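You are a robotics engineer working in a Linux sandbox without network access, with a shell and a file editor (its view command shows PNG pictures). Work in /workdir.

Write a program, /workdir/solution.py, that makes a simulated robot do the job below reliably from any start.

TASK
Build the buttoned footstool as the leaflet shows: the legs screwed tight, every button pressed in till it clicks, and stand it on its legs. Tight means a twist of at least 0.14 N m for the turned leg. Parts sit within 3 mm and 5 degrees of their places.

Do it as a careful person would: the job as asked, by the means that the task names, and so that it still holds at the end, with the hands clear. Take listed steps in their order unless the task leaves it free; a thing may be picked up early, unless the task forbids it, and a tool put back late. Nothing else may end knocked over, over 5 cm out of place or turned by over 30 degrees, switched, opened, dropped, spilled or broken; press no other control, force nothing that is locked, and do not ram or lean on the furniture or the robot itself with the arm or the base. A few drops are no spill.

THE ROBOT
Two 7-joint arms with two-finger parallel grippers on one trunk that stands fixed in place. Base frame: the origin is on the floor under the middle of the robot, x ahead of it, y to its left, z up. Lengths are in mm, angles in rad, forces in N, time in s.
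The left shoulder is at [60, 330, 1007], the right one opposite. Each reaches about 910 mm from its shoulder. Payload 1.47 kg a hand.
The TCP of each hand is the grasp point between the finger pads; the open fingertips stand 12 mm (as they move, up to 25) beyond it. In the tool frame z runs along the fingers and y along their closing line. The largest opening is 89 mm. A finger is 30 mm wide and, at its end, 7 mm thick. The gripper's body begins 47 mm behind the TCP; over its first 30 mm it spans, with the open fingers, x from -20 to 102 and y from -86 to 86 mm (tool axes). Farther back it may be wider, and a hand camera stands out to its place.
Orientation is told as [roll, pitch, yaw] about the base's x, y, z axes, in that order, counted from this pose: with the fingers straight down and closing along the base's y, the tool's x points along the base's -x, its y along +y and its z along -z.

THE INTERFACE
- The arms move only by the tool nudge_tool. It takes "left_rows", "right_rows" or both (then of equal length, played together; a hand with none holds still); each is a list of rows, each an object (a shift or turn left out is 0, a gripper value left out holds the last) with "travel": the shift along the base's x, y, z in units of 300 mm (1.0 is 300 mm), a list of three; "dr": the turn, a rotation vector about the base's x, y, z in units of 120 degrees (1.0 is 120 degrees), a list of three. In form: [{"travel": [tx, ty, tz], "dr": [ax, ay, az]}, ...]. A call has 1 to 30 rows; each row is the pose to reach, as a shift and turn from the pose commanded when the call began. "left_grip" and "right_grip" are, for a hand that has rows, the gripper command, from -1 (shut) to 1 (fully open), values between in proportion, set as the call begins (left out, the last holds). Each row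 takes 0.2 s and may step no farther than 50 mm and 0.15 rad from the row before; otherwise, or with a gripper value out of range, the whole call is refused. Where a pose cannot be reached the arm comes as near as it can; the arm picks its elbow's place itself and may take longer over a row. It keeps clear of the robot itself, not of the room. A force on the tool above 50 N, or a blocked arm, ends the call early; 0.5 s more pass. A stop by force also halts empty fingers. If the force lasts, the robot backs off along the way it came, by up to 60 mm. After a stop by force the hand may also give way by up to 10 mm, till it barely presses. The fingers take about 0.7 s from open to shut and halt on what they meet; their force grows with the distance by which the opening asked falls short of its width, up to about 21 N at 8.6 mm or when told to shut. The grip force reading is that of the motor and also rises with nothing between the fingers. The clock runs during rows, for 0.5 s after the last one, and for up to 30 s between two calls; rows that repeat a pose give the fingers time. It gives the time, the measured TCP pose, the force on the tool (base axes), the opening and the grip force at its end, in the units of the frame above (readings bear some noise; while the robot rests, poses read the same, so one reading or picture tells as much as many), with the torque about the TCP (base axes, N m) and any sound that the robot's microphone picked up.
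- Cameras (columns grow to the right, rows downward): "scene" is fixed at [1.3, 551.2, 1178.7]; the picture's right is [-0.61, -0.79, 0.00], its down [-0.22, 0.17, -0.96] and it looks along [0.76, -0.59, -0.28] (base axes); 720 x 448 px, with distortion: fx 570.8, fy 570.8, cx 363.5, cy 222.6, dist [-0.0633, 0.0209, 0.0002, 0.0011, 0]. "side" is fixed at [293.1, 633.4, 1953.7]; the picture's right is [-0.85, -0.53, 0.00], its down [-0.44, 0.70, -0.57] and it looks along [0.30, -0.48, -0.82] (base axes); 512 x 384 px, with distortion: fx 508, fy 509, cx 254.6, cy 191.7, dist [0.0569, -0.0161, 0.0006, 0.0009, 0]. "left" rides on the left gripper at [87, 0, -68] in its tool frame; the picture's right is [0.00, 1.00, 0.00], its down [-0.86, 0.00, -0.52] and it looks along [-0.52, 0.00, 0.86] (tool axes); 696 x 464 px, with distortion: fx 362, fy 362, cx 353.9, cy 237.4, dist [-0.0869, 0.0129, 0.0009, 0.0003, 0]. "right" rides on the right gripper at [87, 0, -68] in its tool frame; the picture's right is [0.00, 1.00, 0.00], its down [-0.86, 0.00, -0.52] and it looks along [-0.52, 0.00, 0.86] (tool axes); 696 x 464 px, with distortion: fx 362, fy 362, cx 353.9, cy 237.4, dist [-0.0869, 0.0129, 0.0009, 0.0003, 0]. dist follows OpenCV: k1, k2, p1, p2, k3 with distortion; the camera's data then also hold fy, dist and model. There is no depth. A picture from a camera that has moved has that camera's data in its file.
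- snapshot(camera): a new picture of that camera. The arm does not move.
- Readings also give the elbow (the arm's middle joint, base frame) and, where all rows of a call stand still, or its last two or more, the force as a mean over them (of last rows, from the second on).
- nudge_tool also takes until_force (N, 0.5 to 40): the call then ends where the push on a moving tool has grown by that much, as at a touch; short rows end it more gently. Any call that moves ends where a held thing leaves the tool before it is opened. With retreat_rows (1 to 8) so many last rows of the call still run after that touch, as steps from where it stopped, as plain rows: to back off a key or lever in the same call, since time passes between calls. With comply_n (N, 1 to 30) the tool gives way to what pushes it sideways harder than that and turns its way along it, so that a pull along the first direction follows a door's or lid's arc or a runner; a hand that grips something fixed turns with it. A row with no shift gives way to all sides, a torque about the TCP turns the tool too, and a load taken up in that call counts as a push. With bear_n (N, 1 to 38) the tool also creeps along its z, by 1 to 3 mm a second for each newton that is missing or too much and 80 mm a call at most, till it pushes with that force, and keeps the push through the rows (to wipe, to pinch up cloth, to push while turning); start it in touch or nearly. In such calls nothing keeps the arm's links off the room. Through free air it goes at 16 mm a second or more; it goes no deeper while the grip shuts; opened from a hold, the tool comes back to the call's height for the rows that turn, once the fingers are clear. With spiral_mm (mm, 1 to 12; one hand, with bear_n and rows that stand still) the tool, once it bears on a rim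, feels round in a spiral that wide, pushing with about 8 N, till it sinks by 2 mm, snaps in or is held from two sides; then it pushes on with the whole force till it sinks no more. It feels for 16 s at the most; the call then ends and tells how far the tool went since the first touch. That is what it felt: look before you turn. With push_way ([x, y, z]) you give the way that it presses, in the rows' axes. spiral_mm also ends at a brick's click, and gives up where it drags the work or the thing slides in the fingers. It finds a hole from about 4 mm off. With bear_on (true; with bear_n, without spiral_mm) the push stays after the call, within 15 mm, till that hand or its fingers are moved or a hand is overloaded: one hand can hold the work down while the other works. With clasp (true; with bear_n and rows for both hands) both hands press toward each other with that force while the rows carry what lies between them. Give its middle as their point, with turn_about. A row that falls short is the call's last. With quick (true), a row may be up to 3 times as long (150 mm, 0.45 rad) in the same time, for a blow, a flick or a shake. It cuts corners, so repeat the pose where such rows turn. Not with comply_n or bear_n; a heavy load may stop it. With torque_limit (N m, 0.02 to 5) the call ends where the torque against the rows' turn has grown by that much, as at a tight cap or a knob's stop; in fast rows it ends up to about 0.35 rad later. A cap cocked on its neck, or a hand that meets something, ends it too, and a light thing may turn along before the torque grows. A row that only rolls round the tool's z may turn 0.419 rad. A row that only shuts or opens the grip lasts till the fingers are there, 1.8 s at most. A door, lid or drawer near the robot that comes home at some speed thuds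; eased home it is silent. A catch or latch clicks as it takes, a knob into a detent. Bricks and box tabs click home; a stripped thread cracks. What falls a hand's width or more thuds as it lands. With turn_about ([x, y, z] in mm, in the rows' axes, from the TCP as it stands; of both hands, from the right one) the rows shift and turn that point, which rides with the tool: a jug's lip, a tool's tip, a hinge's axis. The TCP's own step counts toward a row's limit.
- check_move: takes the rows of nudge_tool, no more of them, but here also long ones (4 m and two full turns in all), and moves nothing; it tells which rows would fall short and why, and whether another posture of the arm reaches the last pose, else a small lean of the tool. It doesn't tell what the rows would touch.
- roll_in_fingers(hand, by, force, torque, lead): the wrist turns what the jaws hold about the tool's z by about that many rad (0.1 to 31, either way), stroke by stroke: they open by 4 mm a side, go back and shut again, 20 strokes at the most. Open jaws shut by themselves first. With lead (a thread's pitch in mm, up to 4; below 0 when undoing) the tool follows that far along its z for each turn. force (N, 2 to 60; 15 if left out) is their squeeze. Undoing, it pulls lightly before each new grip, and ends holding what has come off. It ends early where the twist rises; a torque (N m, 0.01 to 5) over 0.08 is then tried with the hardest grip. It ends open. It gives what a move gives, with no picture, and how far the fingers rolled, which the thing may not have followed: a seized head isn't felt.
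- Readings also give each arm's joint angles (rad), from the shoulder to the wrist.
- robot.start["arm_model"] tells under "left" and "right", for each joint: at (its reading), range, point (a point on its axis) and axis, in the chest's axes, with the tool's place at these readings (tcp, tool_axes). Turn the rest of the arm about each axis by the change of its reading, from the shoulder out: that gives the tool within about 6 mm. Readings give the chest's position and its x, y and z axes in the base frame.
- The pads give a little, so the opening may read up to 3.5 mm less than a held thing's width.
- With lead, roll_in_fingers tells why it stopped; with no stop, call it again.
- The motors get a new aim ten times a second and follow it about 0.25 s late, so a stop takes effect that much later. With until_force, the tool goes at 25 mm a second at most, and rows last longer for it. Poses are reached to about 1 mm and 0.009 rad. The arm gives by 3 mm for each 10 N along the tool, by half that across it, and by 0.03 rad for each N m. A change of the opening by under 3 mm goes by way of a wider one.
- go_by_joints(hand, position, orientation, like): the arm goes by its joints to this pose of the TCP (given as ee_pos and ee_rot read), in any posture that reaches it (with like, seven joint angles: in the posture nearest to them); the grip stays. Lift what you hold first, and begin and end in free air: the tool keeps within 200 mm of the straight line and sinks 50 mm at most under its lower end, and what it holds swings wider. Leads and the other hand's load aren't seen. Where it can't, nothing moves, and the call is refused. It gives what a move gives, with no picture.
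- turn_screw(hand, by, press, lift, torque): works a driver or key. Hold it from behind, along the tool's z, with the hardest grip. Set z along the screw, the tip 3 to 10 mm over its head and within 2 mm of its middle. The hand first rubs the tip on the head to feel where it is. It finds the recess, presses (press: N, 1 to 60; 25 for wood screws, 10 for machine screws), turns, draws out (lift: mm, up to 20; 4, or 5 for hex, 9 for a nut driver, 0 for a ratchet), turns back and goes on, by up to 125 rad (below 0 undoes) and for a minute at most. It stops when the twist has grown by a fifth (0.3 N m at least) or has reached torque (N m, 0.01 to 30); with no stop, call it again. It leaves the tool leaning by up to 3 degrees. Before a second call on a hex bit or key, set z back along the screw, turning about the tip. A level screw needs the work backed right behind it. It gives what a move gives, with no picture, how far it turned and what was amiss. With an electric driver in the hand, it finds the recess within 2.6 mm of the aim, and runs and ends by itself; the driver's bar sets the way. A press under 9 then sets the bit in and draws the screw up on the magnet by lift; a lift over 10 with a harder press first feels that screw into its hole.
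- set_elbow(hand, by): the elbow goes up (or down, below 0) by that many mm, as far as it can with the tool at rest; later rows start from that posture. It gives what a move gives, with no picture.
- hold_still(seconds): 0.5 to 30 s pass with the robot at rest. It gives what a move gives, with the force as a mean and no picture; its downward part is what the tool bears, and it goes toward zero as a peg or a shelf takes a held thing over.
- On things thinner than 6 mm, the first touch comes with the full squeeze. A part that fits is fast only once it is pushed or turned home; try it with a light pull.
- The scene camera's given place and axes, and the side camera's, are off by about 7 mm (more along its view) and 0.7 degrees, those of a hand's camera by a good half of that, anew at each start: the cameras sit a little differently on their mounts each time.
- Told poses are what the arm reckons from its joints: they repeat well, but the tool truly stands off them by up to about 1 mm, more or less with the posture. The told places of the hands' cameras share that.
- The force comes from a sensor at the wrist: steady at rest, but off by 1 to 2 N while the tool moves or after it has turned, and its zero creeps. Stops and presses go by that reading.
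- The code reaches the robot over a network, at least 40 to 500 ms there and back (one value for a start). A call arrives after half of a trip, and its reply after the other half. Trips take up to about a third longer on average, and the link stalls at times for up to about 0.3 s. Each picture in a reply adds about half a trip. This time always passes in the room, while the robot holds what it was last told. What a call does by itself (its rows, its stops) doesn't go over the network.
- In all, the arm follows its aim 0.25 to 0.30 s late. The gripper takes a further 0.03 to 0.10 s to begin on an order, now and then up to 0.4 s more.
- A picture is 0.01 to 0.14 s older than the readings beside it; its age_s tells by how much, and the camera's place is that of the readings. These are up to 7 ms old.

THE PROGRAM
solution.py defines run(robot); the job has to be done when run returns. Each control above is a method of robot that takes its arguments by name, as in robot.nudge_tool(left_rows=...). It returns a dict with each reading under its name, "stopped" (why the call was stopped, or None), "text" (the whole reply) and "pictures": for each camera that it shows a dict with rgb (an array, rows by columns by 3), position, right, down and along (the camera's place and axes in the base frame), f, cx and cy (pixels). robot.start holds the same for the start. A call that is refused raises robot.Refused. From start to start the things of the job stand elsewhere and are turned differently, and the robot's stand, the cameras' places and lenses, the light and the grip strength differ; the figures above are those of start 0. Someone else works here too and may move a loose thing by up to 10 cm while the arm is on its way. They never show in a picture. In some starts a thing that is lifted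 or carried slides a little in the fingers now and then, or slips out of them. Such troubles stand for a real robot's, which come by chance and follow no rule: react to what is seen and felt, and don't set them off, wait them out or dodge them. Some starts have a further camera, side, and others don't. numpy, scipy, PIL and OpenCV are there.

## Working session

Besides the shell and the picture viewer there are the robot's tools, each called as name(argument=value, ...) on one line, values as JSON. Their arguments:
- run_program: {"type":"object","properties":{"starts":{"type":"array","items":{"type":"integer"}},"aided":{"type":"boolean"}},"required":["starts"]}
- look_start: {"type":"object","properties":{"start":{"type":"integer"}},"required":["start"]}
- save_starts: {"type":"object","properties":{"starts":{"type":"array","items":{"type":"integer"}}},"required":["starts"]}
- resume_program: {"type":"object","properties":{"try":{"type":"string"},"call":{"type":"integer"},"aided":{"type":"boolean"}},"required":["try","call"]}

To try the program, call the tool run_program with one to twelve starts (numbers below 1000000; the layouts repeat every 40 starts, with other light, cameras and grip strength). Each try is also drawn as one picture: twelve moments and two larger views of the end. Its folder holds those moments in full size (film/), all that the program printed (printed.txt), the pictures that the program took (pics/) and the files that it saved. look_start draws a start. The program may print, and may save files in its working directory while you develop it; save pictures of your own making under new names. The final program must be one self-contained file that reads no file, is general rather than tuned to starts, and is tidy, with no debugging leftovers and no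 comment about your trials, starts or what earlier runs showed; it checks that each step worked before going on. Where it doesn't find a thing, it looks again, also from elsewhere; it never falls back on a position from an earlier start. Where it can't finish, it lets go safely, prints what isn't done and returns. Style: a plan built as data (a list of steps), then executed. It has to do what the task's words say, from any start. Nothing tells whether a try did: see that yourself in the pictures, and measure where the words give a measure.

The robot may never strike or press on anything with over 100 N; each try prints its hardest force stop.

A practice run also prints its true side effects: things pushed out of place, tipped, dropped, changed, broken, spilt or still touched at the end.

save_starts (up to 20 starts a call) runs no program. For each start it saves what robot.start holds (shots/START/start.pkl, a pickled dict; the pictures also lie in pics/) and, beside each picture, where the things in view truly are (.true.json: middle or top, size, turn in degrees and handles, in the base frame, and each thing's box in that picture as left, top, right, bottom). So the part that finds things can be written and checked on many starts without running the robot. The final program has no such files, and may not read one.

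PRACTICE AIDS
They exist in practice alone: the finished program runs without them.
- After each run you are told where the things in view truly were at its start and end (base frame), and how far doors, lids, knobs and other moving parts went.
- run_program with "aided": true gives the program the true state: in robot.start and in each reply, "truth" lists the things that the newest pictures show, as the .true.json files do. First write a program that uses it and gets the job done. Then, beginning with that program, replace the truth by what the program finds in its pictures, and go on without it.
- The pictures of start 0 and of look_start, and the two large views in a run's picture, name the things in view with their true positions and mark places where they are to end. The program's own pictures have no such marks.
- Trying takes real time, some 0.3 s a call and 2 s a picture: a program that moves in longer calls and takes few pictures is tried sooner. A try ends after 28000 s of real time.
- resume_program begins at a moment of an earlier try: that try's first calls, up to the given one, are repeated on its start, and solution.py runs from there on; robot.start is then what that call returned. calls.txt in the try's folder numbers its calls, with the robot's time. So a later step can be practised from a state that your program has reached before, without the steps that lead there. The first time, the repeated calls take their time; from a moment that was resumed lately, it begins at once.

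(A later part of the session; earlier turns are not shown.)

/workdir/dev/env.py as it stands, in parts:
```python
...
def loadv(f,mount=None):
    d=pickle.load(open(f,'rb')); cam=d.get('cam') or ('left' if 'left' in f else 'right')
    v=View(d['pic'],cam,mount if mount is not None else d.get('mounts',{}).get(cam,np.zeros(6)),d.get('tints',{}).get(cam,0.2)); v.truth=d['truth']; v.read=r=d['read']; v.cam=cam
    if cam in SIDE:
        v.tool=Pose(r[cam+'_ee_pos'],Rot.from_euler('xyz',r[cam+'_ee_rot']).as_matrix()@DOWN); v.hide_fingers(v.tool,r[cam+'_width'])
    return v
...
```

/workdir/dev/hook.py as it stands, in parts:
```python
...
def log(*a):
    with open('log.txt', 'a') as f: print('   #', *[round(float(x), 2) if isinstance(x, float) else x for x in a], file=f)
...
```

```bash
cd /workdir; grep -c "# push" runs/041_*/log.txt; grep -n "FORCED button" -A400 runs/041_start169/log.txt | grep -v "snap\|TRUE\|# loose" | grep -n "reach in" -A14 | cut -c1-260 | head -60
```

```text
runs/041_start160/log.txt:1
runs/041_start161/log.txt:0
runs/041_start162/log.txt:0
runs/041_start163/log.txt:0
runs/041_start164/log.txt:1
runs/041_start165/log.txt:1
runs/041_start166/log.txt:0
runs/041_start167/log.txt:0
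runs/041_start168/log.txt:1
runs/041_start169/log.txt:0
runs/041_start170/log.txt:0
runs/041_start171/log.txt:0
24:585-   # reach in left [660.77 -51.   960.03] [ 0.62  0.46 -0.63] 16 [12.56]
25-586-402 go_by L t 844.0 [625.8, -76.9, 1100.0] F [1.9, 0.7, 2.3] T [-0.22, 0.4, 0.01] w 76.2 g 0.1 q [0.9, 0.6, -0.0, 1.1, -1.0, 1.4, -1.4] ey 163
26-587-403 nudge L t 845.5 [626.1, -76.9, 1086.0] F [1.7, 0.6, 2.5] T [-0.22, 0.4, 0.02] w 16.0 g 0.0 q [0.9, 0.6, 0.0, 1.1, -1.0, 1.4, -1.3] ey 162
27-588-      ! left hand out of reach, approached as far as the arm can: row 1 (row 1: the arm would meet the other arm; short by 3.0 mm and 0.0 rad)
28-589-   # TROUBLE Shortfall('a pose was out of reach') ['go', 'set_button', 'recover', 'reach_in', 'move', 'move_both', 'follow']
29-590-404 go_by L t 847.8 [469.5, 380.2, 1059.6] F [0.9, 0.4, 2.3] T [-0.06, 0.14, -0.01] w 16.0 g 0.2 q [-0.1, -0.2, -0.0, 2.0, 0.0, 1.4, -0.6] ey 329
30-591-405 go_by R t 850.9 [599.7, -90.3, 1065.0] F [-0.1, 0.1, -0.2] T [0.0, -0.02, 0.02] w 44.2 g 0.0 q [0.4, 0.4, 0.1, 1.2, -0.0, 1.5, -2.4] ey -266
31-593-407 go_by R t 853.6 [659.6, 0.3, 1054.4] F [0.2, -0.3, 0.0] T [0.08, 0.02, 0.08] w 44.2 g 0.0 q [0.5, 0.6, -0.1, 1.0, 0.0, 1.3, -1.1] ey -224
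32-595-409 go_by R t 856.8 [649.9, -30.3, 1054.8] F [0.2, 0.2, 0.0] T [0.04, 0.03, 0.08] w 44.2 g 0.0 q [0.5, 0.3, -0.0, 1.5, -0.1, 0.9, 0.6] ey -263
33-597-411 go_by R t 858.4 [680.1, -210.6, 1085.0] F [0.3, 0.0, 0.1] T [0.07, 0.05, 0.08] w 44.2 g 0.0 q [0.3, 0.2, -0.1, 1.6, -0.1, 0.9, 0.3] ey -303
34-599-413 go_by R t 861.4 [700.0, -160.7, 1055.6] F [0.3, -0.1, -0.2] T [0.07, 0.03, 0.07] w 44.2 g 0.1 q [0.3, 0.4, -0.0, 1.3, 0.1, 1.2, 1.8] ey -283
35-601-415 go_by R t 864.7 [592.6, -220.4, 1071.3] F [0.3, 0.1, -0.1] T [0.04, 0.03, 0.08] w 44.2 g 0.0 q [0.2, 0.1, 0.0, 1.6, 0.0, 1.3, 0.7] ey -315
36-602-416 go_by R t 867.0 [469.5, -269.7, 1060.2] F [0.3, 0.0, -0.2] T [0.07, 0.04, 0.09] w 44.2 g 0.1 q [0.1, -0.2, 0.0, 2.0, 0.0, 1.4, -0.4] ey -332
37-603-417 go_by L t 869.9 [599.8, 90.1, 1065.6] F [1.0, 0.6, 0.9] T [-0.09, 0.16, -0.02] w 16.0 g 0.1 q [0.4, 0.4, 0.0, 1.2, -0.0, 1.5, -2.4] ey 264
38-605-419 go_by L t 872.6 [659.7, 0.0, 1055.8] F [0.1, 0.3, 1.5] T [-0.01, 0.1, -0.02] w 16.0 g 0.1 q [0.5, 0.6, -0.0, 1.0, 0.0, 1.3, -1.1] ey 225
--
47:625-   # reach in left [662.43 -23.97 960.05] [ 0.57 -0.53 -0.63] 16 [10.18]
48-626-429 go_by L t 897.5 [602.0, 137.0, 1095.0] F [0.5, 0.0, 1.3] T [0.1, 0.15, -0.04] w 16.0 g 0.0 q [0.2, -0.1, 0.1, 2.0, 0.6, 0.8, 0.6] ey 321
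49-627-430 go_by L t 899.8 [630.9, 4.9, 1100.0] F [0.6, 0.4, -0.2] T [-0.05, 0.02, -0.1] w 16.0 g 0.0 q [0.6, 0.1, 0.0, 1.9, 1.2, 0.1, 1.8] ey 285
50-628-431 nudge L t 901.7 [631.2, 5.8, 994.8] F [0.7, 0.7, 0.0] T [-0.06, 0.07, -0.14] w 16.0 g 0.0 q [0.6, 0.2, 0.0, 2.0, 1.2, 0.1, 1.8] ey 265
51-629-432 nudge L t 906.3 [661.7, -24.4, 959.4] F [-0.5, -0.1, 0.0] T [0.01, -0.04, 0.05] w 16.0 g 0.0 q [0.5, 0.4, 0.1, 1.8, 1.3, 0.1, 1.8] ey 240
52-630-433 nudge L t 907.8 [661.9, -24.1, 959.4] F [0.0, -0.2, 0.2] T [0.03, 0.03, 0.01] w 4.5 g 25.6 q [0.5, 0.4, 0.1, 1.8, 1.3, 0.1, 1.8] ey 240
53-631-434 nudge L t 909.3 [661.8, -23.7, 985.3] F [-0.1, 0.0, -0.2] T [-0.01, -0.02, 0.01] w 4.5 g 25.9 q [0.6, 0.4, -0.0, 1.8, 1.1, 0.2, 1.9] ey 242
54-632-435 nudge L t 911.2 [630.8, 5.1, 1099.6] F [-0.1, -0.2, -0.2] T [0.01, -0.02, 0.03] w 4.5 g 25.5 q [0.6, 0.1, 0.0, 1.9, 1.2, 0.1, 1.8] ey 285
55:633-   # reach in left [652.81  38.22 953.16] [-0.   -0.63 -0.78] 8.5 [4.13]
56-634-436 go_by L t 914.6 [657.8, 6.4, 1109.5] F [-0.9, -0.7, 0.6] T [0.14, -0.04, 0.15] w 4.5 g 25.6 q [0.4, 0.2, 0.0, 1.7, 1.0, 0.6, 0.0] ey 288
57-635-437 go_by L t 917.6 [653.1, 72.8, 1093.2] F [-0.9, -0.4, 0.8] T [0.13, -0.08, 0.1] w 4.5 g 25.3 q [0.2, 0.3, 0.0, 1.5, 0.8, 1.2, -1.7] ey 302
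58-636-438 nudge L t 919.4 [653.1, 72.5, 995.6] F [-0.5, -0.4, 0.9] T [0.13, -0.05, 0.06] w 4.5 g 25.6 q [0.2, 0.5, 0.0, 1.5, 0.7, 1.2, -1.7] ey 294
59-637-439 nudge L t 924.2 [652.9, 38.7, 954.0] F [-0.1, 0.1, 0.3] T [-0.05, -0.03, 0.02] w 4.5 g 25.9 q [0.2, 0.5, 0.0, 1.5, 0.8, 1.1, -1.7] ey 282
60-638-      ! stopped in row 20 (left hand): touch
61-639-440 nudge L t 925.7 [652.9, 38.7, 954.1] F [-0.3, -0.1, -0.1] T [0.0, -0.04, 0.03] w 14.1 g 0.1 q [0.2, 0.5, 0.0, 1.5, 0.8, 1.1, -1.7] ey 282
62-640-441 nudge L t 927.9 [652.5, 74.2, 997.0] F [0.3, 0.0, 0.1] T [0.01, 0.03, -0.02] w 14.1 g 0.0 q [0.2, 0.5, 0.0, 1.5, 0.7, 1.2, -1.7] ey 296
63-641-442 nudge L t 929.4 [652.7, 73.6, 1093.9] F [-0.2, 0.1, -1.1] T [-0.09, -0.04, 0.01] w 14.1 g 0.0 q [0.2, 0.3, 0.0, 1.5, 0.8, 1.2, -1.7] ey 305
64-642-443 go_by L t 931.5 [469.7, 380.0, 1059.9] F [0.9, 0.6, 1.9] T [-0.09, 0.13, 0.0] w 14.1 g 0.0 q [-0.1, -0.2, -0.0, 2.0, -0.0, 1.4, -0.6] ey 329
65-643-444 go_by R t 934.8 [600.1, -89.7, 1064.5] F [0.0, 0.1, -0.2] T [-0.01, 0.01, 0.02] w 44.2 g 0.2 q [0.4, 0.4, 0.0, 1.2, -0.0, 1.5, -2.4] ey -264
66-646-446 go_by R t 937.6 [659.8, 0.7, 1054.9] F [0.3, 0.1, -0.2] T [0.03, 0.03, 0.07] w 44.2 g 0.0 q [0.5, 0.6, -0.0, 1.0, 0.0, 1.3, -1.1] ey -225
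67-648-448 go_by R t 940.7 [649.6, -29.4, 1055.0] F [0.2, 0.2, 0.0] T [0.04, 0.03, 0.08] w 44.2 g 0.0 q [0.5, 0.3, -0.0, 1.5, -0.1, 0.9, 0.6] ey -262
68-650-450 go_by R t 942.4 [679.9, -210.0, 1085.7] F [-0.1, 0.6, -0.1] T [-0.01, -0.02, 0.05] w 44.2 g 0.0 q [0.2, 0.2, 0.0, 1.6, -0.1, 0.9, 0.3] ey -307
69-652-452 go_by R t 945.4 [699.9, -159.9, 1054.7] F [0.1, 0.1, 0.0] T [0.03, 0.0, 0.06] w 44.2 g 0.0 q [0.3, 0.4, -0.1, 1.3, 0.1, 1.2, 1.8] ey -282
--
81:677-   # reach in right [655.62   4.11 951.2 ] [ 0.    0.63 -0.77] 33 [3.26]
82-678-468 go_by R t 979.8 [655.7, -30.4, 1091.3] F [0.0, 0.1, -0.3] T [0.06, 0.0, 0.05] w 44.2 g 0.0 q [0.7, 0.4, -0.5, 1.4, 1.0, 1.2, -1.7] ey -251
83-679-469 nudge R t 981.6 [655.1, -30.8, 994.6] F [-0.3, -0.1, 0.0] T [0.07, -0.03, 0.03] w 33.3 g 0.0 q [0.6, 0.6, -0.5, 1.4, 1.0, 1.3, -1.7] ey -236
84-680-470 nudge R t 986.3 [655.3, 4.4, 951.3] F [0.0, 0.0, 0.1] T [0.0, -0.01, -0.01] w 32.6 g 0.1 q [0.7, 0.6, -0.5, 1.4, 1.1, 1.2, -1.7] ey -217
85-681-471 nudge R t 987.8 [655.4, 4.3, 951.6] F [0.0, -0.1, 0.2] T [0.02, 0.0, 0.0] w 22.4 g 27.6 q [0.7, 0.6, -0.5, 1.4, 1.1, 1.2, -1.7] ey -217
86-682-472 nudge R t 989.4 [655.9, 4.5, 976.4] F [-0.4, -0.2, -0.2] T [0.02, -0.04, -0.03] w 22.4 g 27.8 q [0.7, 0.6, -0.5, 1.4, 1.0, 1.2, -1.7] ey -220
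87-683-473 nudge R t 991.1 [654.9, -30.3, 1090.9] F [0.2, 0.0, -0.4] T [0.03, 0.02, 0.02] w 22.4 g 27.7 q [0.6, 0.4, -0.5, 1.4, 1.0, 1.2, -1.7] ey -255
88-684-474 go_by R t 993.9 [685.2, -13.2, 1053.7] F [-0.3, -0.1, -0.3] T [-0.03, -0.06, -0.03] w 22.4 g 27.6 q [0.5, 0.4, 0.0, 1.6, -0.4, 0.7, -2.6] ey -254
89-685-475 nudge R t 996.5 [452.7, -41.4, 1053.7] F [-0.4, -0.1, 0.1] T [-0.03, -0.04, -0.03] w 22.4 g 27.8 q [0.6, -0.3, 0.1, 2.3, -0.5, 0.7, -2.2] ey -351
90-688-   # stem score 0.66
91-689-   # tip [-3.95  0.25  0.19]
92-690-477 nudge R t 999.5 [684.4, -13.0, 990.4] F [-0.4, -0.1, 0.0] T [-0.03, -0.04, -0.03] w 22.4 g 28.0 q [0.5, 0.4, 0.0, 1.7, -0.7, 0.4, -2.3] ey -255
93-693-   # eyelet [0.69 0.52 0.  ] 0.0
94-694-479 nudge R t 1000.8 [685.5, -12.6, 978.1] F [-0.3, 0.2, -0.2] T [-0.07, -0.05, -0.06] w 22.4 g 28.2 q [0.5, 0.4, 0.0, 1.7, -0.7, 0.4, -2.3] ey -253
95-695-480 nudge R t 1002.6 [685.6, -12.9, 974.0] F [0.2, 0.0, 0.7] T [0.01, 0.01, 0.01] w 22.4 g 27.6 q [0.5, 0.4, 0.0, 1.7, -0.7, 0.4, -2.2] ey -252
```

```bash
cd /workdir && grep  "FORCED leg" -A400 runs/041_start163/log.txt | grep -v "snap\|TRUE\|# loose" | grep "stray\|reach in" -A7 | cut -c1-330 | head -30
```

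```text
   # stray [ 703.88 -185.4   785.72] [ 1.   -0.06 -0.03] 0.79
   # stock [726.13 -17.12 809.3 ] [0. 0. 1.] [746.9  240.78 816.78] 0 7
   # === STEP 9 set the fourth leg in call 234 t 464.3 cpu 19
   # reach in right [ 702.37 -185.31  823.96] [-0.03  0.   -1.  ] 12 [6.65]
235 go_by R t 474.6 [704.2, -186.0, 973.6] F [0.4, 0.6, -0.4] T [-0.1, 0.03, -0.01] w 54.1 g 0.0 q [0.6, 0.6, -0.6, 1.3, 0.4, 1.2, 0.1] ey -235
236 nudge R t 476.3 [704.0, -185.0, 879.9] F [0.1, 0.5, -0.1] T [-0.08, 0.01, 0.0] w 11.7 g 0.0 q [0.5, 0.8, -0.5, 1.2, 0.4, 1.3, 0.1] ey -229
237 nudge R t 481.0 [702.6, -185.1, 825.9] F [0.5, -0.2, 0.7] T [0.03, 0.06, 0.0] w 11.7 g 0.1 q [0.5, 0.9, -0.5, 1.2, 0.4, 1.2, 0.1] ey -224
      ! stopped in row 20 (right hand): touch
   # drag [144.74  -8.66   0.  ]
238 nudge R t 484.8 [761.0, -188.2, 826.7] F [-0.4, 0.4, 0.1] T [-0.04, -0.04, -0.01] w 11.7 g 0.0 q [0.3, 1.3, -0.4, 0.4, 0.4, 1.5, 0.2] ey -269
      ! right hand out of reach, approached as far as the arm can: row 16 (row 16: the arm is stretched; short by 4.0 mm and 0.0 rad)
--
   # stray [ 717.11 -185.83  783.02] [-0.99 -0.02  0.14] 0.77
   # stock [725.76 -17.71 809.3 ] [0. 0. 1.] [746.71 241.2  817.2 ] 0 7
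   # === STEP 9 set the fourth leg in call 266 t 525.5 cpu 27
   # TROUBLE Trouble('no further leg could be taken up') ['go', 'set_leg']
267 go_by R t 534.2 [548.1, -188.2, 1077.9] F [0.0, 0.6, -0.2] T [-0.07, -0.01, 0.0] w 37.7 g 0.2 q [0.3, 0.1, 0.0, 1.6, -0.0, 1.4, -1.4] ey -307
268 go_by R t 536.2 [599.6, -89.7, 1065.2] F [-0.7, 0.4, -0.1] T [-0.04, -0.13, 0.0] w 37.7 g 0.0 q [0.4, 0.4, 0.1, 1.2, -0.0, 1.5, -2.4] ey -265
270 go_by R t 538.6 [660.2, -0.1, 1055.0] F [-0.3, -0.1, 0.3] T [0.02, -0.05, 0.0] w 37.7 g 0.0 q [0.5, 0.6, -0.0, 1.0, 0.0, 1.3, -1.1] ey -225
272 go_by R t 541.5 [650.0, -30.2, 1054.7] F [-0.3, 0.1, -0.2] T [0.0, -0.05, -0.02] w 37.7 g 0.1 q [0.5, 0.3, -0.0, 1.5, -0.1, 0.9, 0.6] ey -262
--
   # stray [ 717.62 -186.4   782.78] [-1.   -0.07  0.07] 0.76
   # stock [725.89 -17.43 809.3 ] [0. 0. 1.] [746.84 240.89 816.65] 0 7
   # === STEP 9 set the fourth leg in call 291 t 568.8 cpu 34
   # reach in right [ 722.61 -186.05  820.73] [-0.07 -0.   -1.  ] 12 [6.94]
292 go_by R t 578.9 [616.0, -271.5, 1014.6] F [-0.1, 0.4, -0.4] T [-0.04, -0.01, -0.01] w 37.7 g 0.2 q [0.4, 0.3, -0.4, 1.5, 0.4, 1.4, 1.3] ey -299
293 go_by R t 581.7 [725.5, -186.0, 974.5] F [-0.7, 0.6, -0.9] T [-0.08, -0.13, -0.02] w 37.7 g 0.1 q [0.7, 0.9, -0.9, 1.0, 0.7, 1.4, 3.0] ey -207
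294 nudge R t 583.4 [725.7, -185.8, 875.7] F [-0.8, 0.7, -0.1] T [-0.07, -0.12, 0.0] w 11.7 g 0.0 q [0.5, 1.1, -0.8, 0.8, 0.7, 1.5, 3.0] ey -223
295 nudge R t 587.9 [722.8, -186.4, 824.5] F [0.3, 0.0, 0.8] T [0.01, 0.02, 0.0] w 11.7 g 0.2 q [0.6, 1.1, -0.8, 0.9, 0.7, 1.4, 3.0] ey -210
      ! stopped in row 20 (right hand): touch
```

```bash
cd /workdir && sed -n 695,740p runs/041_start169/log.txt | grep -v "snap" | cut -c1-250; for s in 160 164 167 168 170 171; do echo == $s; grep "FORCED\|reach in\|TROUBLE\|# stem score\|# peck" runs/041_start$s/log.txt | grep -A9 "FORCED b" | cut -c1-140 | head -16; done
```

```text
480 nudge R t 1002.6 [685.6, -12.9, 974.0] F [0.2, 0.0, 0.7] T [0.01, 0.01, 0.01] w 22.4 g 27.6 q [0.5, 0.4, 0.0, 1.7, -0.7, 0.4, -2.2] ey -252
      ! stopped in row 5 (right hand): touch
   # peck 0 [ 0.02 -0.01  1.7 ]
481 nudge R t 1003.7 [685.0, -12.5, 991.5] F [0.2, 0.2, -0.5] T [-0.02, -0.02, -0.02] w 22.4 g 27.6 q [0.5, 0.4, 0.0, 1.7, -0.7, 0.4, -2.3] ey -256
482 nudge R t 1006.7 [422.8, -46.0, 1052.0] F [0.2, 0.2, -0.2] T [-0.02, 0.01, -0.02] w 22.4 g 27.6 q [0.6, -0.4, 0.1, 2.5, -0.6, 0.6, -2.1] ey -371
      ! the right upper arm leant on something, up to 24 N | stops so far: 1 | stopped in row 11 (right hand): the arm was blocked (upper arm on something outside); the commanded pose is now the measured one
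   # TROUBLE Trouble('stopped in row 11 (right hand): the arm was blocked (upper arm on something outside); the commanded pose is now the measured one') ['go', 'set_button', 'move', 'move_both', 'follow']
483 nudge R t 1007.6 [422.8, -45.9, 1052.2] F [0.2, 0.0, -0.1] T [0.0, 0.02, 0.0] w 22.4 g 28.0 q [0.6, -0.4, 0.1, 2.5, -0.6, 0.6, -2.1] ey -370
      ! the right upper arm leant on something, up to 10 N | stops so far: 1
484 nudge R t 1008.6 [422.8, -45.9, 1052.2] F [0.2, 0.1, -0.2] T [0.0, 0.02, -0.01] w 22.4 g 27.6 q [0.6, -0.4, 0.1, 2.5, -0.6, 0.6, -2.1] ey -370
      ! the right upper arm leant on something, up to 10 N | stops so far: 1
485 go_by R t 1010.9 [600.4, -90.3, 1065.2] F [0.1, 0.1, 0.1] T [-0.02, 0.01, 0.0] w 22.4 g 28.2 q [0.4, 0.4, -0.0, 1.2, 0.0, 1.5, -2.4] ey -260
      ! the right upper arm leant on something, up to 10 N | stops so far: 1
      TRUE turned leg (642.0, -115.0, 821.0) 165.0 0 [769.0, 874.0]
      TRUE covered button (596.0, -89.0, 1032.0) 93.0 37 [1002.0, 1061.0]
487 go_by R t 1013.7 [659.8, 0.6, 1055.3] F [0.3, -0.3, 0.1] T [0.08, 0.05, 0.06] w 22.4 g 27.8 q [0.5, 0.6, -0.0, 1.0, 0.0, 1.3, -1.1] ey -225
      ! stops so far: 1
      TRUE covered button (666.0, 8.0, 1023.0) 22.0 44 [994.0, 1052.0]
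489 go_by R t 1016.8 [650.3, -29.8, 1054.9] F [0.5, 0.0, 0.1] T [0.07, 0.08, 0.08] w 22.4 g 28.0 q [0.5, 0.3, -0.0, 1.5, -0.1, 0.9, 0.6] ey -262
      ! stops so far: 1
      TRUE covered button (667.0, -26.0, 1026.0) -75.0 61 [1001.0, 1051.0]
491 go_by R t 1018.5 [680.1, -210.3, 1085.5] F [0.3, 0.2, 0.5] T [0.04, 0.08, 0.06] w 22.4 g 28.0 q [0.2, 0.2, -0.0, 1.6, -0.1, 0.9, 0.3] ey -306
      ! stops so far: 1
      TRUE covered button (697.0, -210.0, 1057.0) -76.0 62 [1031.0, 1082.0]
493 go_by R t 1022.3 [700.2, -160.0, 1055.3] F [0.5, 0.0, -0.1] T [0.04, 0.07, 0.04] w 22.4 g 28.2 q [0.3, 0.5, -0.0, 1.3, 0.0, 1.2, 1.8] ey -286
      ! stops so far: 1
      TRUE covered button (708.0, -161.0, 1022.0) -158.0 34 [995.0, 1050.0]
495 go_by R t 1024.8 [593.3, -221.1, 1071.4] F [0.6, 0.0, -0.2] T [0.05, 0.09, 0.06] w 22.4 g 27.5 q [0.1, 0.1, 0.1, 1.6, 0.0, 1.3, 0.7] ey -316
      ! stops so far: 1
496 go_by R t 1027.0 [469.7, -270.7, 1060.3] F [0.5, 0.0, 0.1] T [0.06, 0.07, 0.06] w 22.4 g 27.7 q [0.1, -0.2, 0.0, 2.0, 0.0, 1.4, -0.4] ey -329
      ! stops so far: 1
497 go_by L t 1029.9 [600.0, 90.2, 1065.4] F [0.8, 0.3, -0.1] T [-0.06, 0.1, -0.02] w 14.1 g 0.0 q [0.4, 0.4, 0.0, 1.2, -0.0, 1.5, -2.4] ey 263
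      ! stops so far: 1
      TRUE covered button (473.0, -269.0, 1027.0) -37.0 37 [998.0, 1056.0]
499 go_by L t 1032.7 [659.8, -0.1, 1054.9] F [0.5, 0.4, 0.7] T [-0.06, 0.09, -0.03] w 14.1 g 0.1 q [0.5, 0.6, -0.0, 1.0, 0.0, 1.3, -1.1] ey 225
      ! stops so far: 1
501 go_by L t 1035.8 [649.8, 30.2, 1054.7] F [0.4, 0.1, 1.3] T [0.0, 0.13, -0.01] w 14.1 g 0.0 q [0.5, 0.3, -0.0, 1.5, -0.1, 0.9, 0.6] ey 262
      ! stops so far: 1
== 160
   # FORCED button drop 20
   # TROUBLE Trouble('forced drop') ['go', 'set_button', '_pickb2']
   # stem score 0.95
   # peck 0 [ -0.17   0.07 -11.15]
   # stem score 0.95
   # peck 0 [  0.14   0.32 -11.24]
   # TROUBLE Trouble('the fingers missed the part') ['go', 'set_button', '_pickb2', 'pick_button', 'take']
   # reach in left [552.77   2.63 818.89] [ 0.67  0.05 -0.74] 16 [1.31]
   # reach in left [669.42  34.32 954.85] [-0.11 -0.37 -0.92] 8.4 [4.05]
   # reach in right [645.51   5.19 950.63] [ 0.29  0.3  -0.91] 31 [2.12]
--
   # FORCED button drop 1
   # TROUBLE Trouble('forced drop') ['go', 'set_button', '_pickb2']
   # stem score 0.93
   # peck 0 [  0.27   0.21 -10.91]
   # stem score 0.95
== 164
   # FORCED button drop 22
   # TROUBLE Trouble('forced drop') ['go', 'set_button', '_pickb2']
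   # reach in left [628.92  72.02 960.52] [ 0.34  0.7  -0.63] 16 [11.67]
   # reach in left [657.94  48.13 953.09] [ 0.   -0.63 -0.78] 8.4 [3.64]
   # reach in right [656.44  11.19 951.22] [ 0.01  0.72 -0.7 ] 33 [3.42]
   # stem score 0.82
   # peck 0 [ 0.23 -0.48  1.61]
   # stem score 0.72
   # peck 2.2 [ 2.02  0.31 -2.53]
   # stem score 0.85
--
   # FORCED button drop 1
   # TROUBLE Trouble('forced drop') ['go', 'set_button', '_pickb2']
   # stem score 0.94
   # peck 0 [  0.52   0.42 -10.81]
   # stem score 0.95
== 167
   # FORCED button drop 22
   # TROUBLE Trouble('forced drop') ['go', 'set_button', '_pickb2']
   # reach in right [608.72 -38.77 945.46] [ 0.15  0.01 -0.99] 33 [3.97]
   # stem score 0.81
   # peck 0 [ -0.56  -0.48 -10.97]
   # stem score 0.95
   # peck 0 [ -0.03   0.07 -11.28]
   # stem score 0.94
   # peck 0 [ -0.17  -0.71 -11.53]
   # FORCED button drop 1
   # TROUBLE Trouble('forced drop') ['go', 'set_button', '_pickb2']
   # stem score 0.95
   # peck 0 [  0.19   0.47 -11.14]
   # stem score 0.95
   # peck 0 [ -0.23  -0.17 -11.17]
   # stem score 0.95
== 168
   # FORCED button drop 22
   # TROUBLE Trouble('forced drop') ['go', 'set_button', '_pickb2']
   # reach in right [616.58 -45.98 950.7 ] [-0.11  0.09 -0.99] 33 [4.14]
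   # stem score 0.73
   # peck 0 [ -0.62  -0.61 -10.82]
   # stem score 0.95
   # peck 0 [  0.28   0.12 -11.82]
   # stem score 0.94
   # peck 0 [ -0.2    0.38 -11.23]
   # FORCED button drop 2
   # TROUBLE Trouble('forced drop') ['go', 'set_button', '_pickb2']
   # stem score 0.95
   # peck 0 [  0.31   0.48 -11.2 ]
   # stem score 0.95
   # peck 0 [ -0.06  -0.09 -10.95]
   # stem score 0.96
== 170
   # FORCED button drop 22
   # TROUBLE Trouble('forced drop') ['go', 'set_button', '_pickb2']
   # reach in right [ 692.9  -279.6   818.83] [-0.    0.01 -1.  ] 31 [7.84]
   # reach in right [ 661.27 -126.75  951.49] [ 0.17  0.17 -0.97] 26.8 [3.3]
   # reach in right [ 657.56 -131.35  952.58] [ 0.28  0.29 -0.91] 31 [3.72]
   # reach in right [ 659.19 -125.93  953.85] [ 0.18  0.17 -0.97] 26.8 [5.58]
   # reach in right [ 660.38 -127.89  951.02] [ 0.5   0.52 -0.69] 33 [2.81]
   # stem score 0.93
   # peck 0 [  0.24   0.05 -11.2 ]
   # stem score 0.95
--
   # FORCED button drop 2
   # TROUBLE Trouble('forced drop') ['go', 'set_button', '_pickb2']
   # stem score 0.94
   # peck 0 [ -0.12   0.35 -11.58]
   # stem score 0.95
== 171
   # FORCED button drop 19
   # TROUBLE Trouble('forced drop') ['go', 'set_button', '_pickb2']
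   # reach in right [620.3  -27.69 950.14] [-0.12  0.22 -0.97] 33 [2.71]
   # stem score 0.9
   # peck 0 [  0.02  -0.98 -11.5 ]
   # stem score 0.96
   # peck 0 [  0.16  -0.19 -11.38]
   # stem score 0.95
   # peck 0 [ -0.07  -0.31 -11.43]
   # FORCED button drop 3
   # TROUBLE Trouble('forced drop') ['go', 'set_button', '_pickb2']
   # stem score 0.95
   # peck 0 [ -0.24   0.07 -10.81]
   # stem score 0.95
   # peck 0 [ -0.01   0.38 -10.61]
   # stem score 0.95
```

```bash
cd /workdir && grep -B14 "the fingers missed the part" runs/041_start160/log.txt | cut -c1-220; echo; grep -A200 "STEP 7 " runs/041_start165/log.txt | grep "# \|TRUE" | head -70 | cut -c1-170
```

```text
464 nudge R t 929.8 [710.4, -85.6, 957.9] F [0.3, -0.3, 1.3] T [0.01, 0.06, 0.01] w 0.0 g 19.2 q [0.4, 0.6, -0.0, 1.3, -0.1, 0.9, -2.8] ey -248
      ! heard: snap | stopped in row 14 (right hand): touch
   # pressed [-0.04  0.18  0.13] 1
465 nudge R t 930.9 [710.9, -85.8, 1007.8] F [0.2, -0.2, -0.4] T [0.02, 0.01, 0.01] w 38.0 g 0.0 q [0.4, 0.6, -0.0, 1.2, -0.1, 1.1, -2.8] ey -250
   # === STEP 19 set the far left button in call 465 t 930.9 cpu 41
466 go_by R t 932.7 [560.2, -29.9, 993.9] F [0.5, -0.1, -0.4] T [0.01, 0.05, 0.0] w 38.0 g 0.0 q [0.7, 0.1, -0.1, 2.0, -0.4, 0.7, -2.2] ey -280
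467 nudge R t 934.4 [570.7, -29.9, 859.5] F [0.4, -0.1, 0.1] T [0.01, 0.05, 0.01] w 38.0 g 0.0 q [0.7, 0.3, -0.1, 2.1, -0.6, 0.4, -2.0] ey -243
468 snap right
      TRUE turned leg (769.0, -115.0, 821.0) -156.0 0 [769.0, 874.0]
      TRUE covered button (708.0, -87.0, 906.0) -85.0 0 [881.0, 931.0]
      TRUE covered button (579.0, -86.0, 794.0) -91.0 3 [768.0, 820.0]
   # head [ 0.52 -2.09  0.03] 1.0
469 nudge R t 936.2 [572.1, -25.1, 839.4] F [-0.6, 3.6, 11.7] T [0.34, -0.03, 0.03] w 40.0 g 2.7 q [0.7, 0.4, -0.1, 2.1, -0.7, 0.3, -1.9] ey -235
470 nudge R t 938.0 [571.4, -28.4, 844.0] F [-7.5, -2.9, 22.6] T [-0.1, 0.27, 0.03] w 0.0 g 17.8 q [0.7, 0.4, -0.1, 2.1, -0.7, 0.3, -2.0] ey -237
   # TROUBLE Trouble('the fingers missed the part') ['go', 'set_button', '_pickb2', 'pick_button', 'take']

   # === STEP 7 set the third leg in call 230 t 467.4 cpu 25
      TRUE turned leg (661.0, 91.0, 892.0) -55.0 180 [839.0, 944.0]
   # frame [725.82  -9.74 809.99] moved [-1.39 -0.92  0.  ] [0.   0.   0.02]
   # frame [728.08  -9.   809.99] moved [ 0.87 -0.18  0.  ] [0.   0.   0.05]
   # side off [-2.2 -0.7  0. ] None
   # in hand [-0.59 -0.45 -0.35] [-0.01 -0.    1.  ] 1.0
   # peck [0. 0. 0.] [ 0.18 -0.71 -2.25]
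      TRUE turned leg (660.0, 91.0, 893.0) -55.0 179 [840.0, 946.0]
   # frame [725.79  -9.38 809.99] moved [-0.04  0.36  0.  ] [ 0.    0.   -0.07]
   # frame [728.17  -9.07 809.99] moved [2.35 0.67 0.  ] [0.   0.   0.09]
   # side off [-1.99 -0.22  0.  ] [356.88 132.2 ]
   # in hand [0.53 0.09 0.24] [ 0. -0.  1.] 0.98
   # peck [0. 0. 0.] [ 0.21  1.15 -0.32]
      TRUE turned leg (660.0, 91.0, 891.0) -55.0 179 [839.0, 944.0]
      TRUE turned leg (660.0, 91.0, 892.0) -55.0 179 [839.0, 944.0]
   # frame [725.83  -9.82 809.99] moved [ 0.04 -0.44  0.  ] [0.   0.   0.02]
   # frame [728.14  -8.98 809.99] moved [2.36 0.4  0.  ] [0.   0.   0.15]
   # side off [-1.92 -0.73  0.  ] [356.89 132.17]
   # in hand [-0.09 -0.09 -0.37] [0. 0. 1.] 1.0
   # peck [1.4 0.  0. ] [ 0.7   0.02 -2.1 ]
      TRUE turned leg (660.0, 90.0, 893.0) -55.0 179 [840.0, 945.0]
   # frame [725.69  -9.74 809.99] moved [-0.14  0.08  0.  ] [0.   0.   0.03]
   # frame [728.13  -8.95 809.99] moved [2.3  0.87 0.  ] [0.   0.   0.15]
   # side off [-2.04 -0.67  0.  ] [356.82 132.15]
   # in hand [-0.47  0.21 -0.03] [0. 0. 1.] 0.98
   # peck [0.7  1.21 0.  ] [ 0.55  0.91 -1.3 ]
      TRUE turned leg (661.0, 90.0, 892.0) -55.0 180 [840.0, 945.0]
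   # frame [726.    -9.66 809.99] moved [0.31 0.09 0.  ] [0. 0. 0.]
   # frame [728.14  -8.85 809.99] moved [2.46 0.89 0.  ] [0.   0.   0.07]
   # side off [-2.03 -0.72  0.  ] None
   # in hand [ 0.17 -0.17  0.33] [-0. -0.  1.] 1.0
   # peck [-0.7   1.21  0.  ] [ 0.43  0.9  -0.87]
      TRUE turned leg (659.0, 91.0, 892.0) -56.0 179 [840.0, 945.0]
   # frame [725.97  -9.67 809.99] moved [-0.03 -0.01  0.  ] [ 0.    0.   -0.01]
   # frame [728.14  -8.99 809.99] moved [2.15 0.67 0.  ] [0.  0.  0.1]
   # side off [-1.82 -0.61  0.  ] [356.89 132.17]
   # in hand [ 0.2   0.12 -0.15] [-0. -0.  1.] 0.98
   # peck [-1.4  0.   0. ] [-1.64  0.86 -1.13]
      TRUE turned leg (660.0, 90.0, 892.0) -55.0 179 [839.0, 944.0]
   # frame [725.77  -9.57 809.99] moved [-0.2  0.1  0. ] [ 0.  0. -0.]
   # frame [728.05  -8.93 809.99] moved [2.08 0.74 0.  ] [0.   0.   0.14]
   # side off [-1.88 -0.54  0.  ] [356.8  132.09]
   # in hand [ 0.07  0.33 -0.37] [0.01 0.   1.  ] 0.98
   # peck [-0.7  -1.21  0.  ] [-1.14 -2.33 -0.82]
      TRUE turned leg (659.0, 91.0, 892.0) -55.0 179 [840.0, 945.0]
   # frame [725.87  -9.45 809.99] moved [0.1  0.12 0.  ] [ 0.  0. -0.]
   # frame [728.07  -8.91 809.99] moved [2.3  0.65 0.  ] [0.   0.   0.14]
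   # side off [-1.8  -0.47  0.  ] [356.86 132.06]
   # in hand [ 0.2  -0.36  0.41] [0.01 0.   1.  ] 1.0
   # peck [ 0.7  -1.21  0.  ] [ 0.87 -0.64 -1.49]
   # TROUBLE Trouble('the stud did not find its socket') ['go', 'set_leg']
      TRUE turned leg (614.0, -95.0, 1025.0) 70.0 156 [969.0, 1080.0]
      TRUE turned leg (667.0, -11.0, 1013.0) 0.0 159 [955.0, 1071.0]
      TRUE turned leg (651.0, -25.0, 1011.0) -89.0 174 [957.0, 1065.0]
      TRUE turned leg (683.0, -210.0, 1042.0) -90.0 179 [989.0, 1095.0]
      TRUE turned leg (709.0, -141.0, 1017.0) 179.0 148 [959.0, 1074.0]
      TRUE turned leg (456.0, -278.0, 1019.0) -60.0 156 [964.0, 1074.0]
      TRUE turned leg (456.0, -277.0, 1019.0) -60.0 156 [963.0, 1074.0]
   # frame [726.03  -9.29 809.99] moved [0.16 0.16 0.  ] [0.   0.   0.03]
   # stock [726.03  -9.29 809.99] [0. 0. 1.] [737.9  247.45 817.58] 1 7
   # frame [727.17  -9.82 809.99] moved [ 1.15 -0.53  0.  ] [0.   0.   0.01]
   # === STEP 7 set the third leg in call 309 t 573.8 cpu 38
      TRUE turned leg (665.0, 90.0, 890.0) -96.0 176 [836.0, 944.0]
   # frame [725.86  -9.31 809.99] moved [-1.31  0.51  0.  ] [0. 0. 0.]
   # frame [727.62  -9.64 809.99] moved [0.45 0.18 0.  ] [0.   0.   0.04]
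   # side off [-1.7   0.36  0.  ] None
   # in hand [ 8.06  1.41 -2.05] [-0.08 -0.    1.  ] 1.0
   # peck [0. 0. 0.] [ 0.01  0.53 -9.59]
      TRUE turned leg (659.0, 90.0, 852.0) -96.0 180 [799.0, 904.0]
   # frame [725.8   -8.71 809.99] moved [-0.07  0.6   0.  ] [ 0.    0.   -0.08]
```

```bash
cd /workdir && for s in 160 162 164 165 166 167 168 169 170 171; do echo == $s; grep "# toe\|# overlap\|# laid\|# push" runs/041_start$s/log.txt | cut -c1-140; grep -B2 "# overlap" runs/041_start$s/log.txt | grep "stopped"; done
```

```text
== 160
   # toe [-9.97 -2.52  2.29] [14.12 -0.44 -0.35]
   # overlap 36.13 [-118.19   -0.71    3.95]
   # laid [ 1.24 -0.14  6.43] [ 3.41 -0.01  0.1 ]
   # push left [-120.   -0.    0.] 0.69
   # laid [0.72 0.59 0.49] [-0.1   0.08 -0.22]
      ! stopped in row 8 (left hand): touch
== 162
   # toe [-8.71 -1.53  2.5 ] [14.    0.16 -0.14]
   # overlap 32.4 [-117.8     0.25    4.08]
   # laid [ 0.61 -0.03 -1.48] [ 0.03 -0.16 -0.09]
      ! stopped in row 8 (left hand): touch
== 164
   # toe [-9.14 -2.15  3.84] [13.7  -0.28 -0.35]
   # overlap 34.57 [-117.98    0.76    4.98]
   # laid [-0.12 -0.82  5.58] [ 3.5  -0.04  0.07]
   # push left [-120.   -0.    0.] 2.09
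   # laid [-0.19 -0.67 -1.21] [0.02 0.21 0.05]
      ! stopped in row 8 (left hand): touch
== 165
   # toe [-8.87 -1.06  3.84] [14.   0.2 -0. ]
   # overlap 29.74 [-118.61    0.03    4.32]
   # laid [1.11 1.11 6.22] [ 3.4  -0.08 -0.29]
   # push left [-120.   -0.    0.] 0.81
   # laid [ 1.06  1.04 -0.39] [ 0.09  0.02 -0.31]
      ! stopped in row 8 (left hand): touch
== 166
   # toe [-9.26 -1.35  3.06] [13.93 -0.01 -0.19]
   # overlap 34.95 [-117.8    -0.15    4.21]
   # laid [ 0.09  0.07 -0.99] [ 0.3   0.05 -0.01]
      ! stopped in row 9 (left hand): touch
== 167
   # toe [-9.55 -1.02  3.4 ] [13.79 -0.29  0.12]
   # overlap 34.4 [-117.81    0.39    4.43]
   # laid [0.46 0.65 0.14] [0.1  0.08 0.17]
      ! stopped in row 9 (left hand): touch
== 168
   # toe [-9.92 -0.98  2.56] [14.1  -0.37 -0.19]
   # overlap 34.68 [-118.14    0.37    3.98]
   # laid [0.45 0.04 6.06] [ 3.37 -0.04  0.42]
   # push left [-120.   -0.    0.] 1.45
   # laid [ 0.16  0.23 -0.93] [0.13 0.1  0.36]
      ! stopped in row 6 (left hand): touch
== 169
   # toe [-8.64 -1.26  3.67] [13.9   0.26 -0.03]
   # overlap 35.25 [-117.45   -0.09    4.2 ]
   # laid [-0.17 -0.01 -2.46] [ 0.29  0.03 -0.25]
      ! stopped in row 8 (left hand): touch
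== 170
   # toe [-8.7  -1.15  2.66] [13.77 -0.82 -0.02]
   # overlap 34.74 [-118.27   -0.05    4.21]
   # laid [ 0.21  0.42 -1.13] [ 0.17 -0.08 -0.11]
      ! stopped in row 7 (left hand): touch
== 171
   # toe [-9.6  -1.27  2.7 ] [14.14 -0.78 -0.07]
   # overlap 34.39 [-117.55    0.25    4.43]
   # laid [ 0.74 -0.16 -0.77] [-0.02 -0.05  0.03]
      ! stopped in row 9 (left hand): touch
```

```bash
cd /workdir && cat > dev/t49.py <<'EOF'
import glob,re,collections
H=collections.defaultdict(list)
for f in sorted(glob.glob('runs/03[69]_*/log.txt')+glob.glob('runs/04[01]_*/log.txt')):
    step=None; n=collections.Counter()
    for l in open(f):
        m=re.search(r'=== STEP (\d+)',l)
        if m: step=int(m[1])
        if '# peck [' in l: n[step]+=1
    for k,v in n.items(): H[k].append(v)
for k in sorted(H): print(k,sorted(collections.Counter(H[k]).items()))
EOF
python3 dev/t49.py; grep -A200 "STEP 7 " runs/041_start165/log.txt | grep -B3 "# peck" | grep -v "stopped\|^--" | cut -c1-150 | head -30; ls runs/041_start165 | head -3; grep "TRUE footstool" runs/041_start165/log.txt | head
```

```text
1 [(1, 44), (2, 1), (6, 1)]
4 [(1, 43), (2, 2), (3, 1)]
7 [(1, 31), (2, 9), (6, 3), (8, 2), (9, 1)]
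9 [(1, 40), (2, 3)]
13 [(1, 12)]
15 [(1, 12)]
17 [(1, 11)]
19 [(1, 9), (2, 1), (3, 1)]
21 [(1, 10), (3, 1)]
23 [(1, 11)]
25 [(1, 11)]
242 nudge R t 486.0 [658.7, 87.9, 910.3] F [0.2, 0.0, -0.3] T [0.0, 0.03, 0.02] w 26.5 g 28.3 q [0.9, 0.7, -0.4, 1.4, 0.4, 0.7, -0.2] ey -166
243 nudge R t 487.8 [658.7, 88.2, 903.4] F [-0.3, -0.2, -0.4] T [0.01, -0.04, 0.0] w 26.5 g 28.1 q [0.9, 0.7, -0.4, 1.4, 0.4, 0.7, -0.2] ey -165
   # peck [0. 0. 0.] [ 0.18 -0.71 -2.25]
247 nudge R t 491.5 [659.1, 89.1, 910.6] F [-0.3, -0.4, -0.1] T [0.03, -0.02, 0.01] w 26.5 g 27.9 q [0.9, 0.7, -0.4, 1.4, 0.4, 0.7, -0.2] ey -168
248 nudge R t 493.3 [659.3, 89.7, 905.1] F [-0.3, 0.0, 0.3] T [0.02, -0.09, -0.01] w 26.5 g 27.4 q [0.9, 0.7, -0.4, 1.4, 0.4, 0.7, -0.2] ey -167
   # peck [0. 0. 0.] [ 0.21  1.15 -0.32]
252 nudge R t 496.9 [659.8, 88.8, 910.5] F [-0.2, -0.1, -0.7] T [0.02, -0.04, -0.01] w 26.5 g 27.3 q [0.9, 0.7, -0.4, 1.4, 0.3, 0.7, -0.2] ey -168
253 nudge R t 498.6 [659.7, 89.1, 903.7] F [-0.3, -0.1, -0.7] T [0.02, 0.0, 0.01] w 26.5 g 28.0 q [0.9, 0.7, -0.3, 1.4, 0.3, 0.7, -0.2] ey -167
   # peck [1.4 0.  0. ] [ 0.7   0.02 -2.1 ]
257 nudge R t 502.2 [659.5, 88.7, 911.7] F [-0.3, -0.1, -0.6] T [0.02, -0.05, -0.01] w 26.5 g 28.1 q [0.9, 0.7, -0.3, 1.4, 0.3, 0.7, -0.2] ey -170
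258 nudge R t 503.9 [659.0, 89.5, 904.5] F [-0.2, 0.1, 0.1] T [-0.04, 0.04, -0.01] w 26.5 g 28.1 q [0.9, 0.7, -0.3, 1.4, 0.3, 0.7, -0.2] ey -168
   # peck [0.7  1.21 0.  ] [ 0.55  0.91 -1.3 ]
262 nudge R t 507.5 [658.2, 89.0, 910.1] F [0.4, 0.5, -0.7] T [-0.06, 0.05, -0.02] w 26.5 g 27.6 q [0.9, 0.7, -0.3, 1.4, 0.3, 0.7, -0.2] ey -170
263 nudge R t 509.1 [658.9, 89.7, 904.6] F [0.1, -0.5, 0.0] T [-0.03, -0.03, -0.01] w 26.5 g 27.9 q [0.9, 0.7, -0.3, 1.4, 0.3, 0.7, -0.2] ey -169
   # peck [-0.7   1.21  0.  ] [ 0.43  0.9  -0.87]
267 nudge R t 512.8 [656.8, 89.0, 910.8] F [-0.5, -0.4, 0.0] T [0.03, -0.05, -0.01] w 26.5 g 28.0 q [0.9, 0.7, -0.3, 1.4, 0.3, 0.7, -0.2] ey -171
268 nudge R t 514.7 [656.9, 89.5, 904.5] F [-0.4, 0.0, -0.7] T [0.01, -0.06, -0.02] w 26.5 g 28.2 q [0.8, 0.7, -0.3, 1.4, 0.3, 0.7, -0.2] ey -170
   # peck [-1.4  0.   0. ] [-1.64  0.86 -1.13]
272 nudge R t 518.2 [658.0, 87.2, 911.0] F [0.3, 0.0, -0.5] T [0.0, 0.05, 0.01] w 26.5 g 28.2 q [0.8, 0.7, -0.3, 1.4, 0.3, 0.7, -0.2] ey -173
273 nudge R t 519.8 [658.1, 86.5, 905.2] F [-0.1, 0.0, 0.2] T [0.03, -0.08, -0.01] w 26.5 g 28.0 q [0.8, 0.7, -0.3, 1.4, 0.3, 0.7, -0.2] ey -172
   # peck [-0.7  -1.21  0.  ] [-1.14 -2.33 -0.82]
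277 nudge R t 523.4 [658.8, 87.8, 910.3] F [-0.3, 0.4, -0.7] T [-0.05, -0.06, -0.03] w 26.5 g 28.1 q [0.8, 0.7, -0.3, 1.4, 0.3, 0.7, -0.2] ey -174
278 nudge R t 525.0 [659.1, 88.1, 904.1] F [0.0, -0.2, 0.0] T [0.01, 0.04, 0.02] w 26.5 g 27.6 q [0.8, 0.7, -0.3, 1.4, 0.3, 0.7, -0.2] ey -173
   # peck [ 0.7  -1.21  0.  ] [ 0.87 -0.64 -1.49]
   # in hand [ 8.06  1.41 -2.05] [-0.08 -0.    1.  ] 1.0
317 nudge R t 589.1 [657.2, 89.6, 913.0] F [0.1, -0.3, -0.2] T [0.05, 0.04, 0.01] w 25.5 g 28.3 q [1.0, 0.9, -0.6, 1.1, 0.2, 1.0, 0.7] ey -133
318 nudge R t 591.2 [657.5, 90.8, 898.6] F [-0.2, 0.4, -0.6] T [-0.06, -0.03, -0.01] w 25.5 g 28.1 q [1.0, 0.9, -0.6, 1.1, 0.2, 1.0, 0.7] ey -130
   # peck [0. 0. 0.] [ 0.01  0.53 -9.59]
   # in hand [-0.62 -0.01 -0.37] [-0.  0.  1.] 1.0
361 nudge R t 684.3 [666.7, -114.1, 911.0] F [-0.4, 0.2, -0.1] T [-0.04, -0.04, 0.0] w 26.0 g 27.8 q [0.7, 0.5, -0.4, 1.7, 0.3, 0.8, -0.2] ey -230
calls.txt
film
film.png
      TRUE footstool frame (740.0, -13.0, 789.0) -89.0 180 [769.0, 809.0]
      TRUE footstool frame (765.0, 9.0, 789.0) 2.0 180 [769.0, 809.0]
      TRUE footstool frame (766.0, 9.0, 789.0) 1.0 180 [769.0, 809.0]
      TRUE footstool frame (725.0, -9.0, 789.0) 92.0 180 [769.0, 809.0]
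      TRUE footstool frame (725.0, -10.0, 789.0) 92.0 180 [769.0, 809.0]
      TRUE footstool frame (724.0, -9.0, 789.0) 91.0 180 [769.0, 809.0]
      TRUE footstool frame (714.0, -10.0, 869.0) 91.0 91 [769.0, 969.0]
      TRUE footstool frame (713.0, -10.0, 869.0) 91.0 90 [769.0, 969.0]
      TRUE footstool frame (712.0, -49.0, 879.0) 91.0 0 [859.0, 899.0]
      TRUE footstool frame (711.0, -49.0, 879.0) 91.0 0 [859.0, 899.0]
```

```bash
cd /workdir && grep "TRUE covered\|# buttons\|FORCED\|STEP" runs/041_start160/log.txt | grep -A22 "FORCED button drop 20" | cut -c1-260; cat > /tmp/v.py <<'EOF'
exec(open('/workdir/dev/env.py').read())
v=loadv('runs/041_start160/v468.pkl'); cv2.imwrite('my/s160_468.png',v.rgb[...,::-1].astype(np.uint8))
EOF
python3 /tmp/v.py
```

```text
   # FORCED button drop 20
      TRUE covered button (570.0, 2.0, 804.0) -136.0 70 [780.0, 828.0]
      TRUE covered button (579.0, 27.0, 794.0) -90.0 4 [768.0, 820.0]
   # buttons [(array([707.68,  61.76, 941.22]), np.float64(-0.9340370375493877), np.float64(0.0)), (array([682.17, 246.18, 921.3 ]), np.float64(-0.9995738004682783), np.float64(0.34177215189873417)), (array([609.3 , -84.54, 918.01]), np.float64(-0.748948527899
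   # buttons [(array([ 578.  , -145.24,  830.07]), np.float64(-0.9948388155088131), np.float64(0.0)), (array([569.44,   2.37, 803.51]), np.float64(0.3610414714356785), np.float64(0.9155844155844156)), (array([577.58, -84.54, 830.32]), np.float64(-0.99396419309
   # === STEP 15 set the middle button in call 429 t 862.8 cpu 41
      TRUE covered button (557.0, -18.0, 1026.0) -82.0 2 [1001.0, 1052.0]
      TRUE covered button (709.0, -8.0, 964.0) -82.0 2 [939.0, 990.0]
   # === STEP 16 press the middle button in call 444 t 894.8 cpu 41
   # === STEP 17 set the middle right button in call 447 t 902.4 cpu 41
      TRUE covered button (710.0, -11.0, 906.0) -84.0 0 [881.0, 931.0]
      TRUE covered button (570.0, 0.0, 804.0) -139.0 70 [780.0, 828.0]
      TRUE covered button (567.0, -12.0, 1026.0) -85.0 4 [1000.0, 1051.0]
      TRUE covered button (707.0, -85.0, 963.0) -85.0 4 [938.0, 989.0]
   # === STEP 18 press the middle right button in call 462 t 925.1 cpu 41
   # === STEP 19 set the far left button in call 465 t 930.9 cpu 41
      TRUE covered button (708.0, -87.0, 906.0) -85.0 0 [881.0, 931.0]
      TRUE covered button (579.0, -86.0, 794.0) -91.0 3 [768.0, 820.0]
      TRUE covered button (570.0, 4.0, 804.0) 129.0 69 [780.0, 827.0]
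      TRUE covered button (580.0, -30.0, 794.0) -112.0 5 [768.0, 820.0]
   # buttons [(array([712.02,  65.59, 943.2 ]), np.float64(-0.9986657747957995), np.float64(0.0)), (array([710.31, -10.12, 943.29]), np.float64(-0.9999185892438626), np.float64(0.0)), (array([707.6 , -85.59, 943.09]), np.float64(-0.9986076902110556), np.float6
   # buttons [(array([ 578.37, -141.32,  829.79]), np.float64(-0.9942074842942351), np.float64(0.0)), (array([569.72,   4.01, 803.23]), np.float64(0.37219960357644793), np.float64(0.8357843137254902)), (array([669.76, 236.05, 782.29]), np.float64(-0.4888278250
   # === STEP 19 set the far left button in call 508 t 1008.4 cpu 56
```

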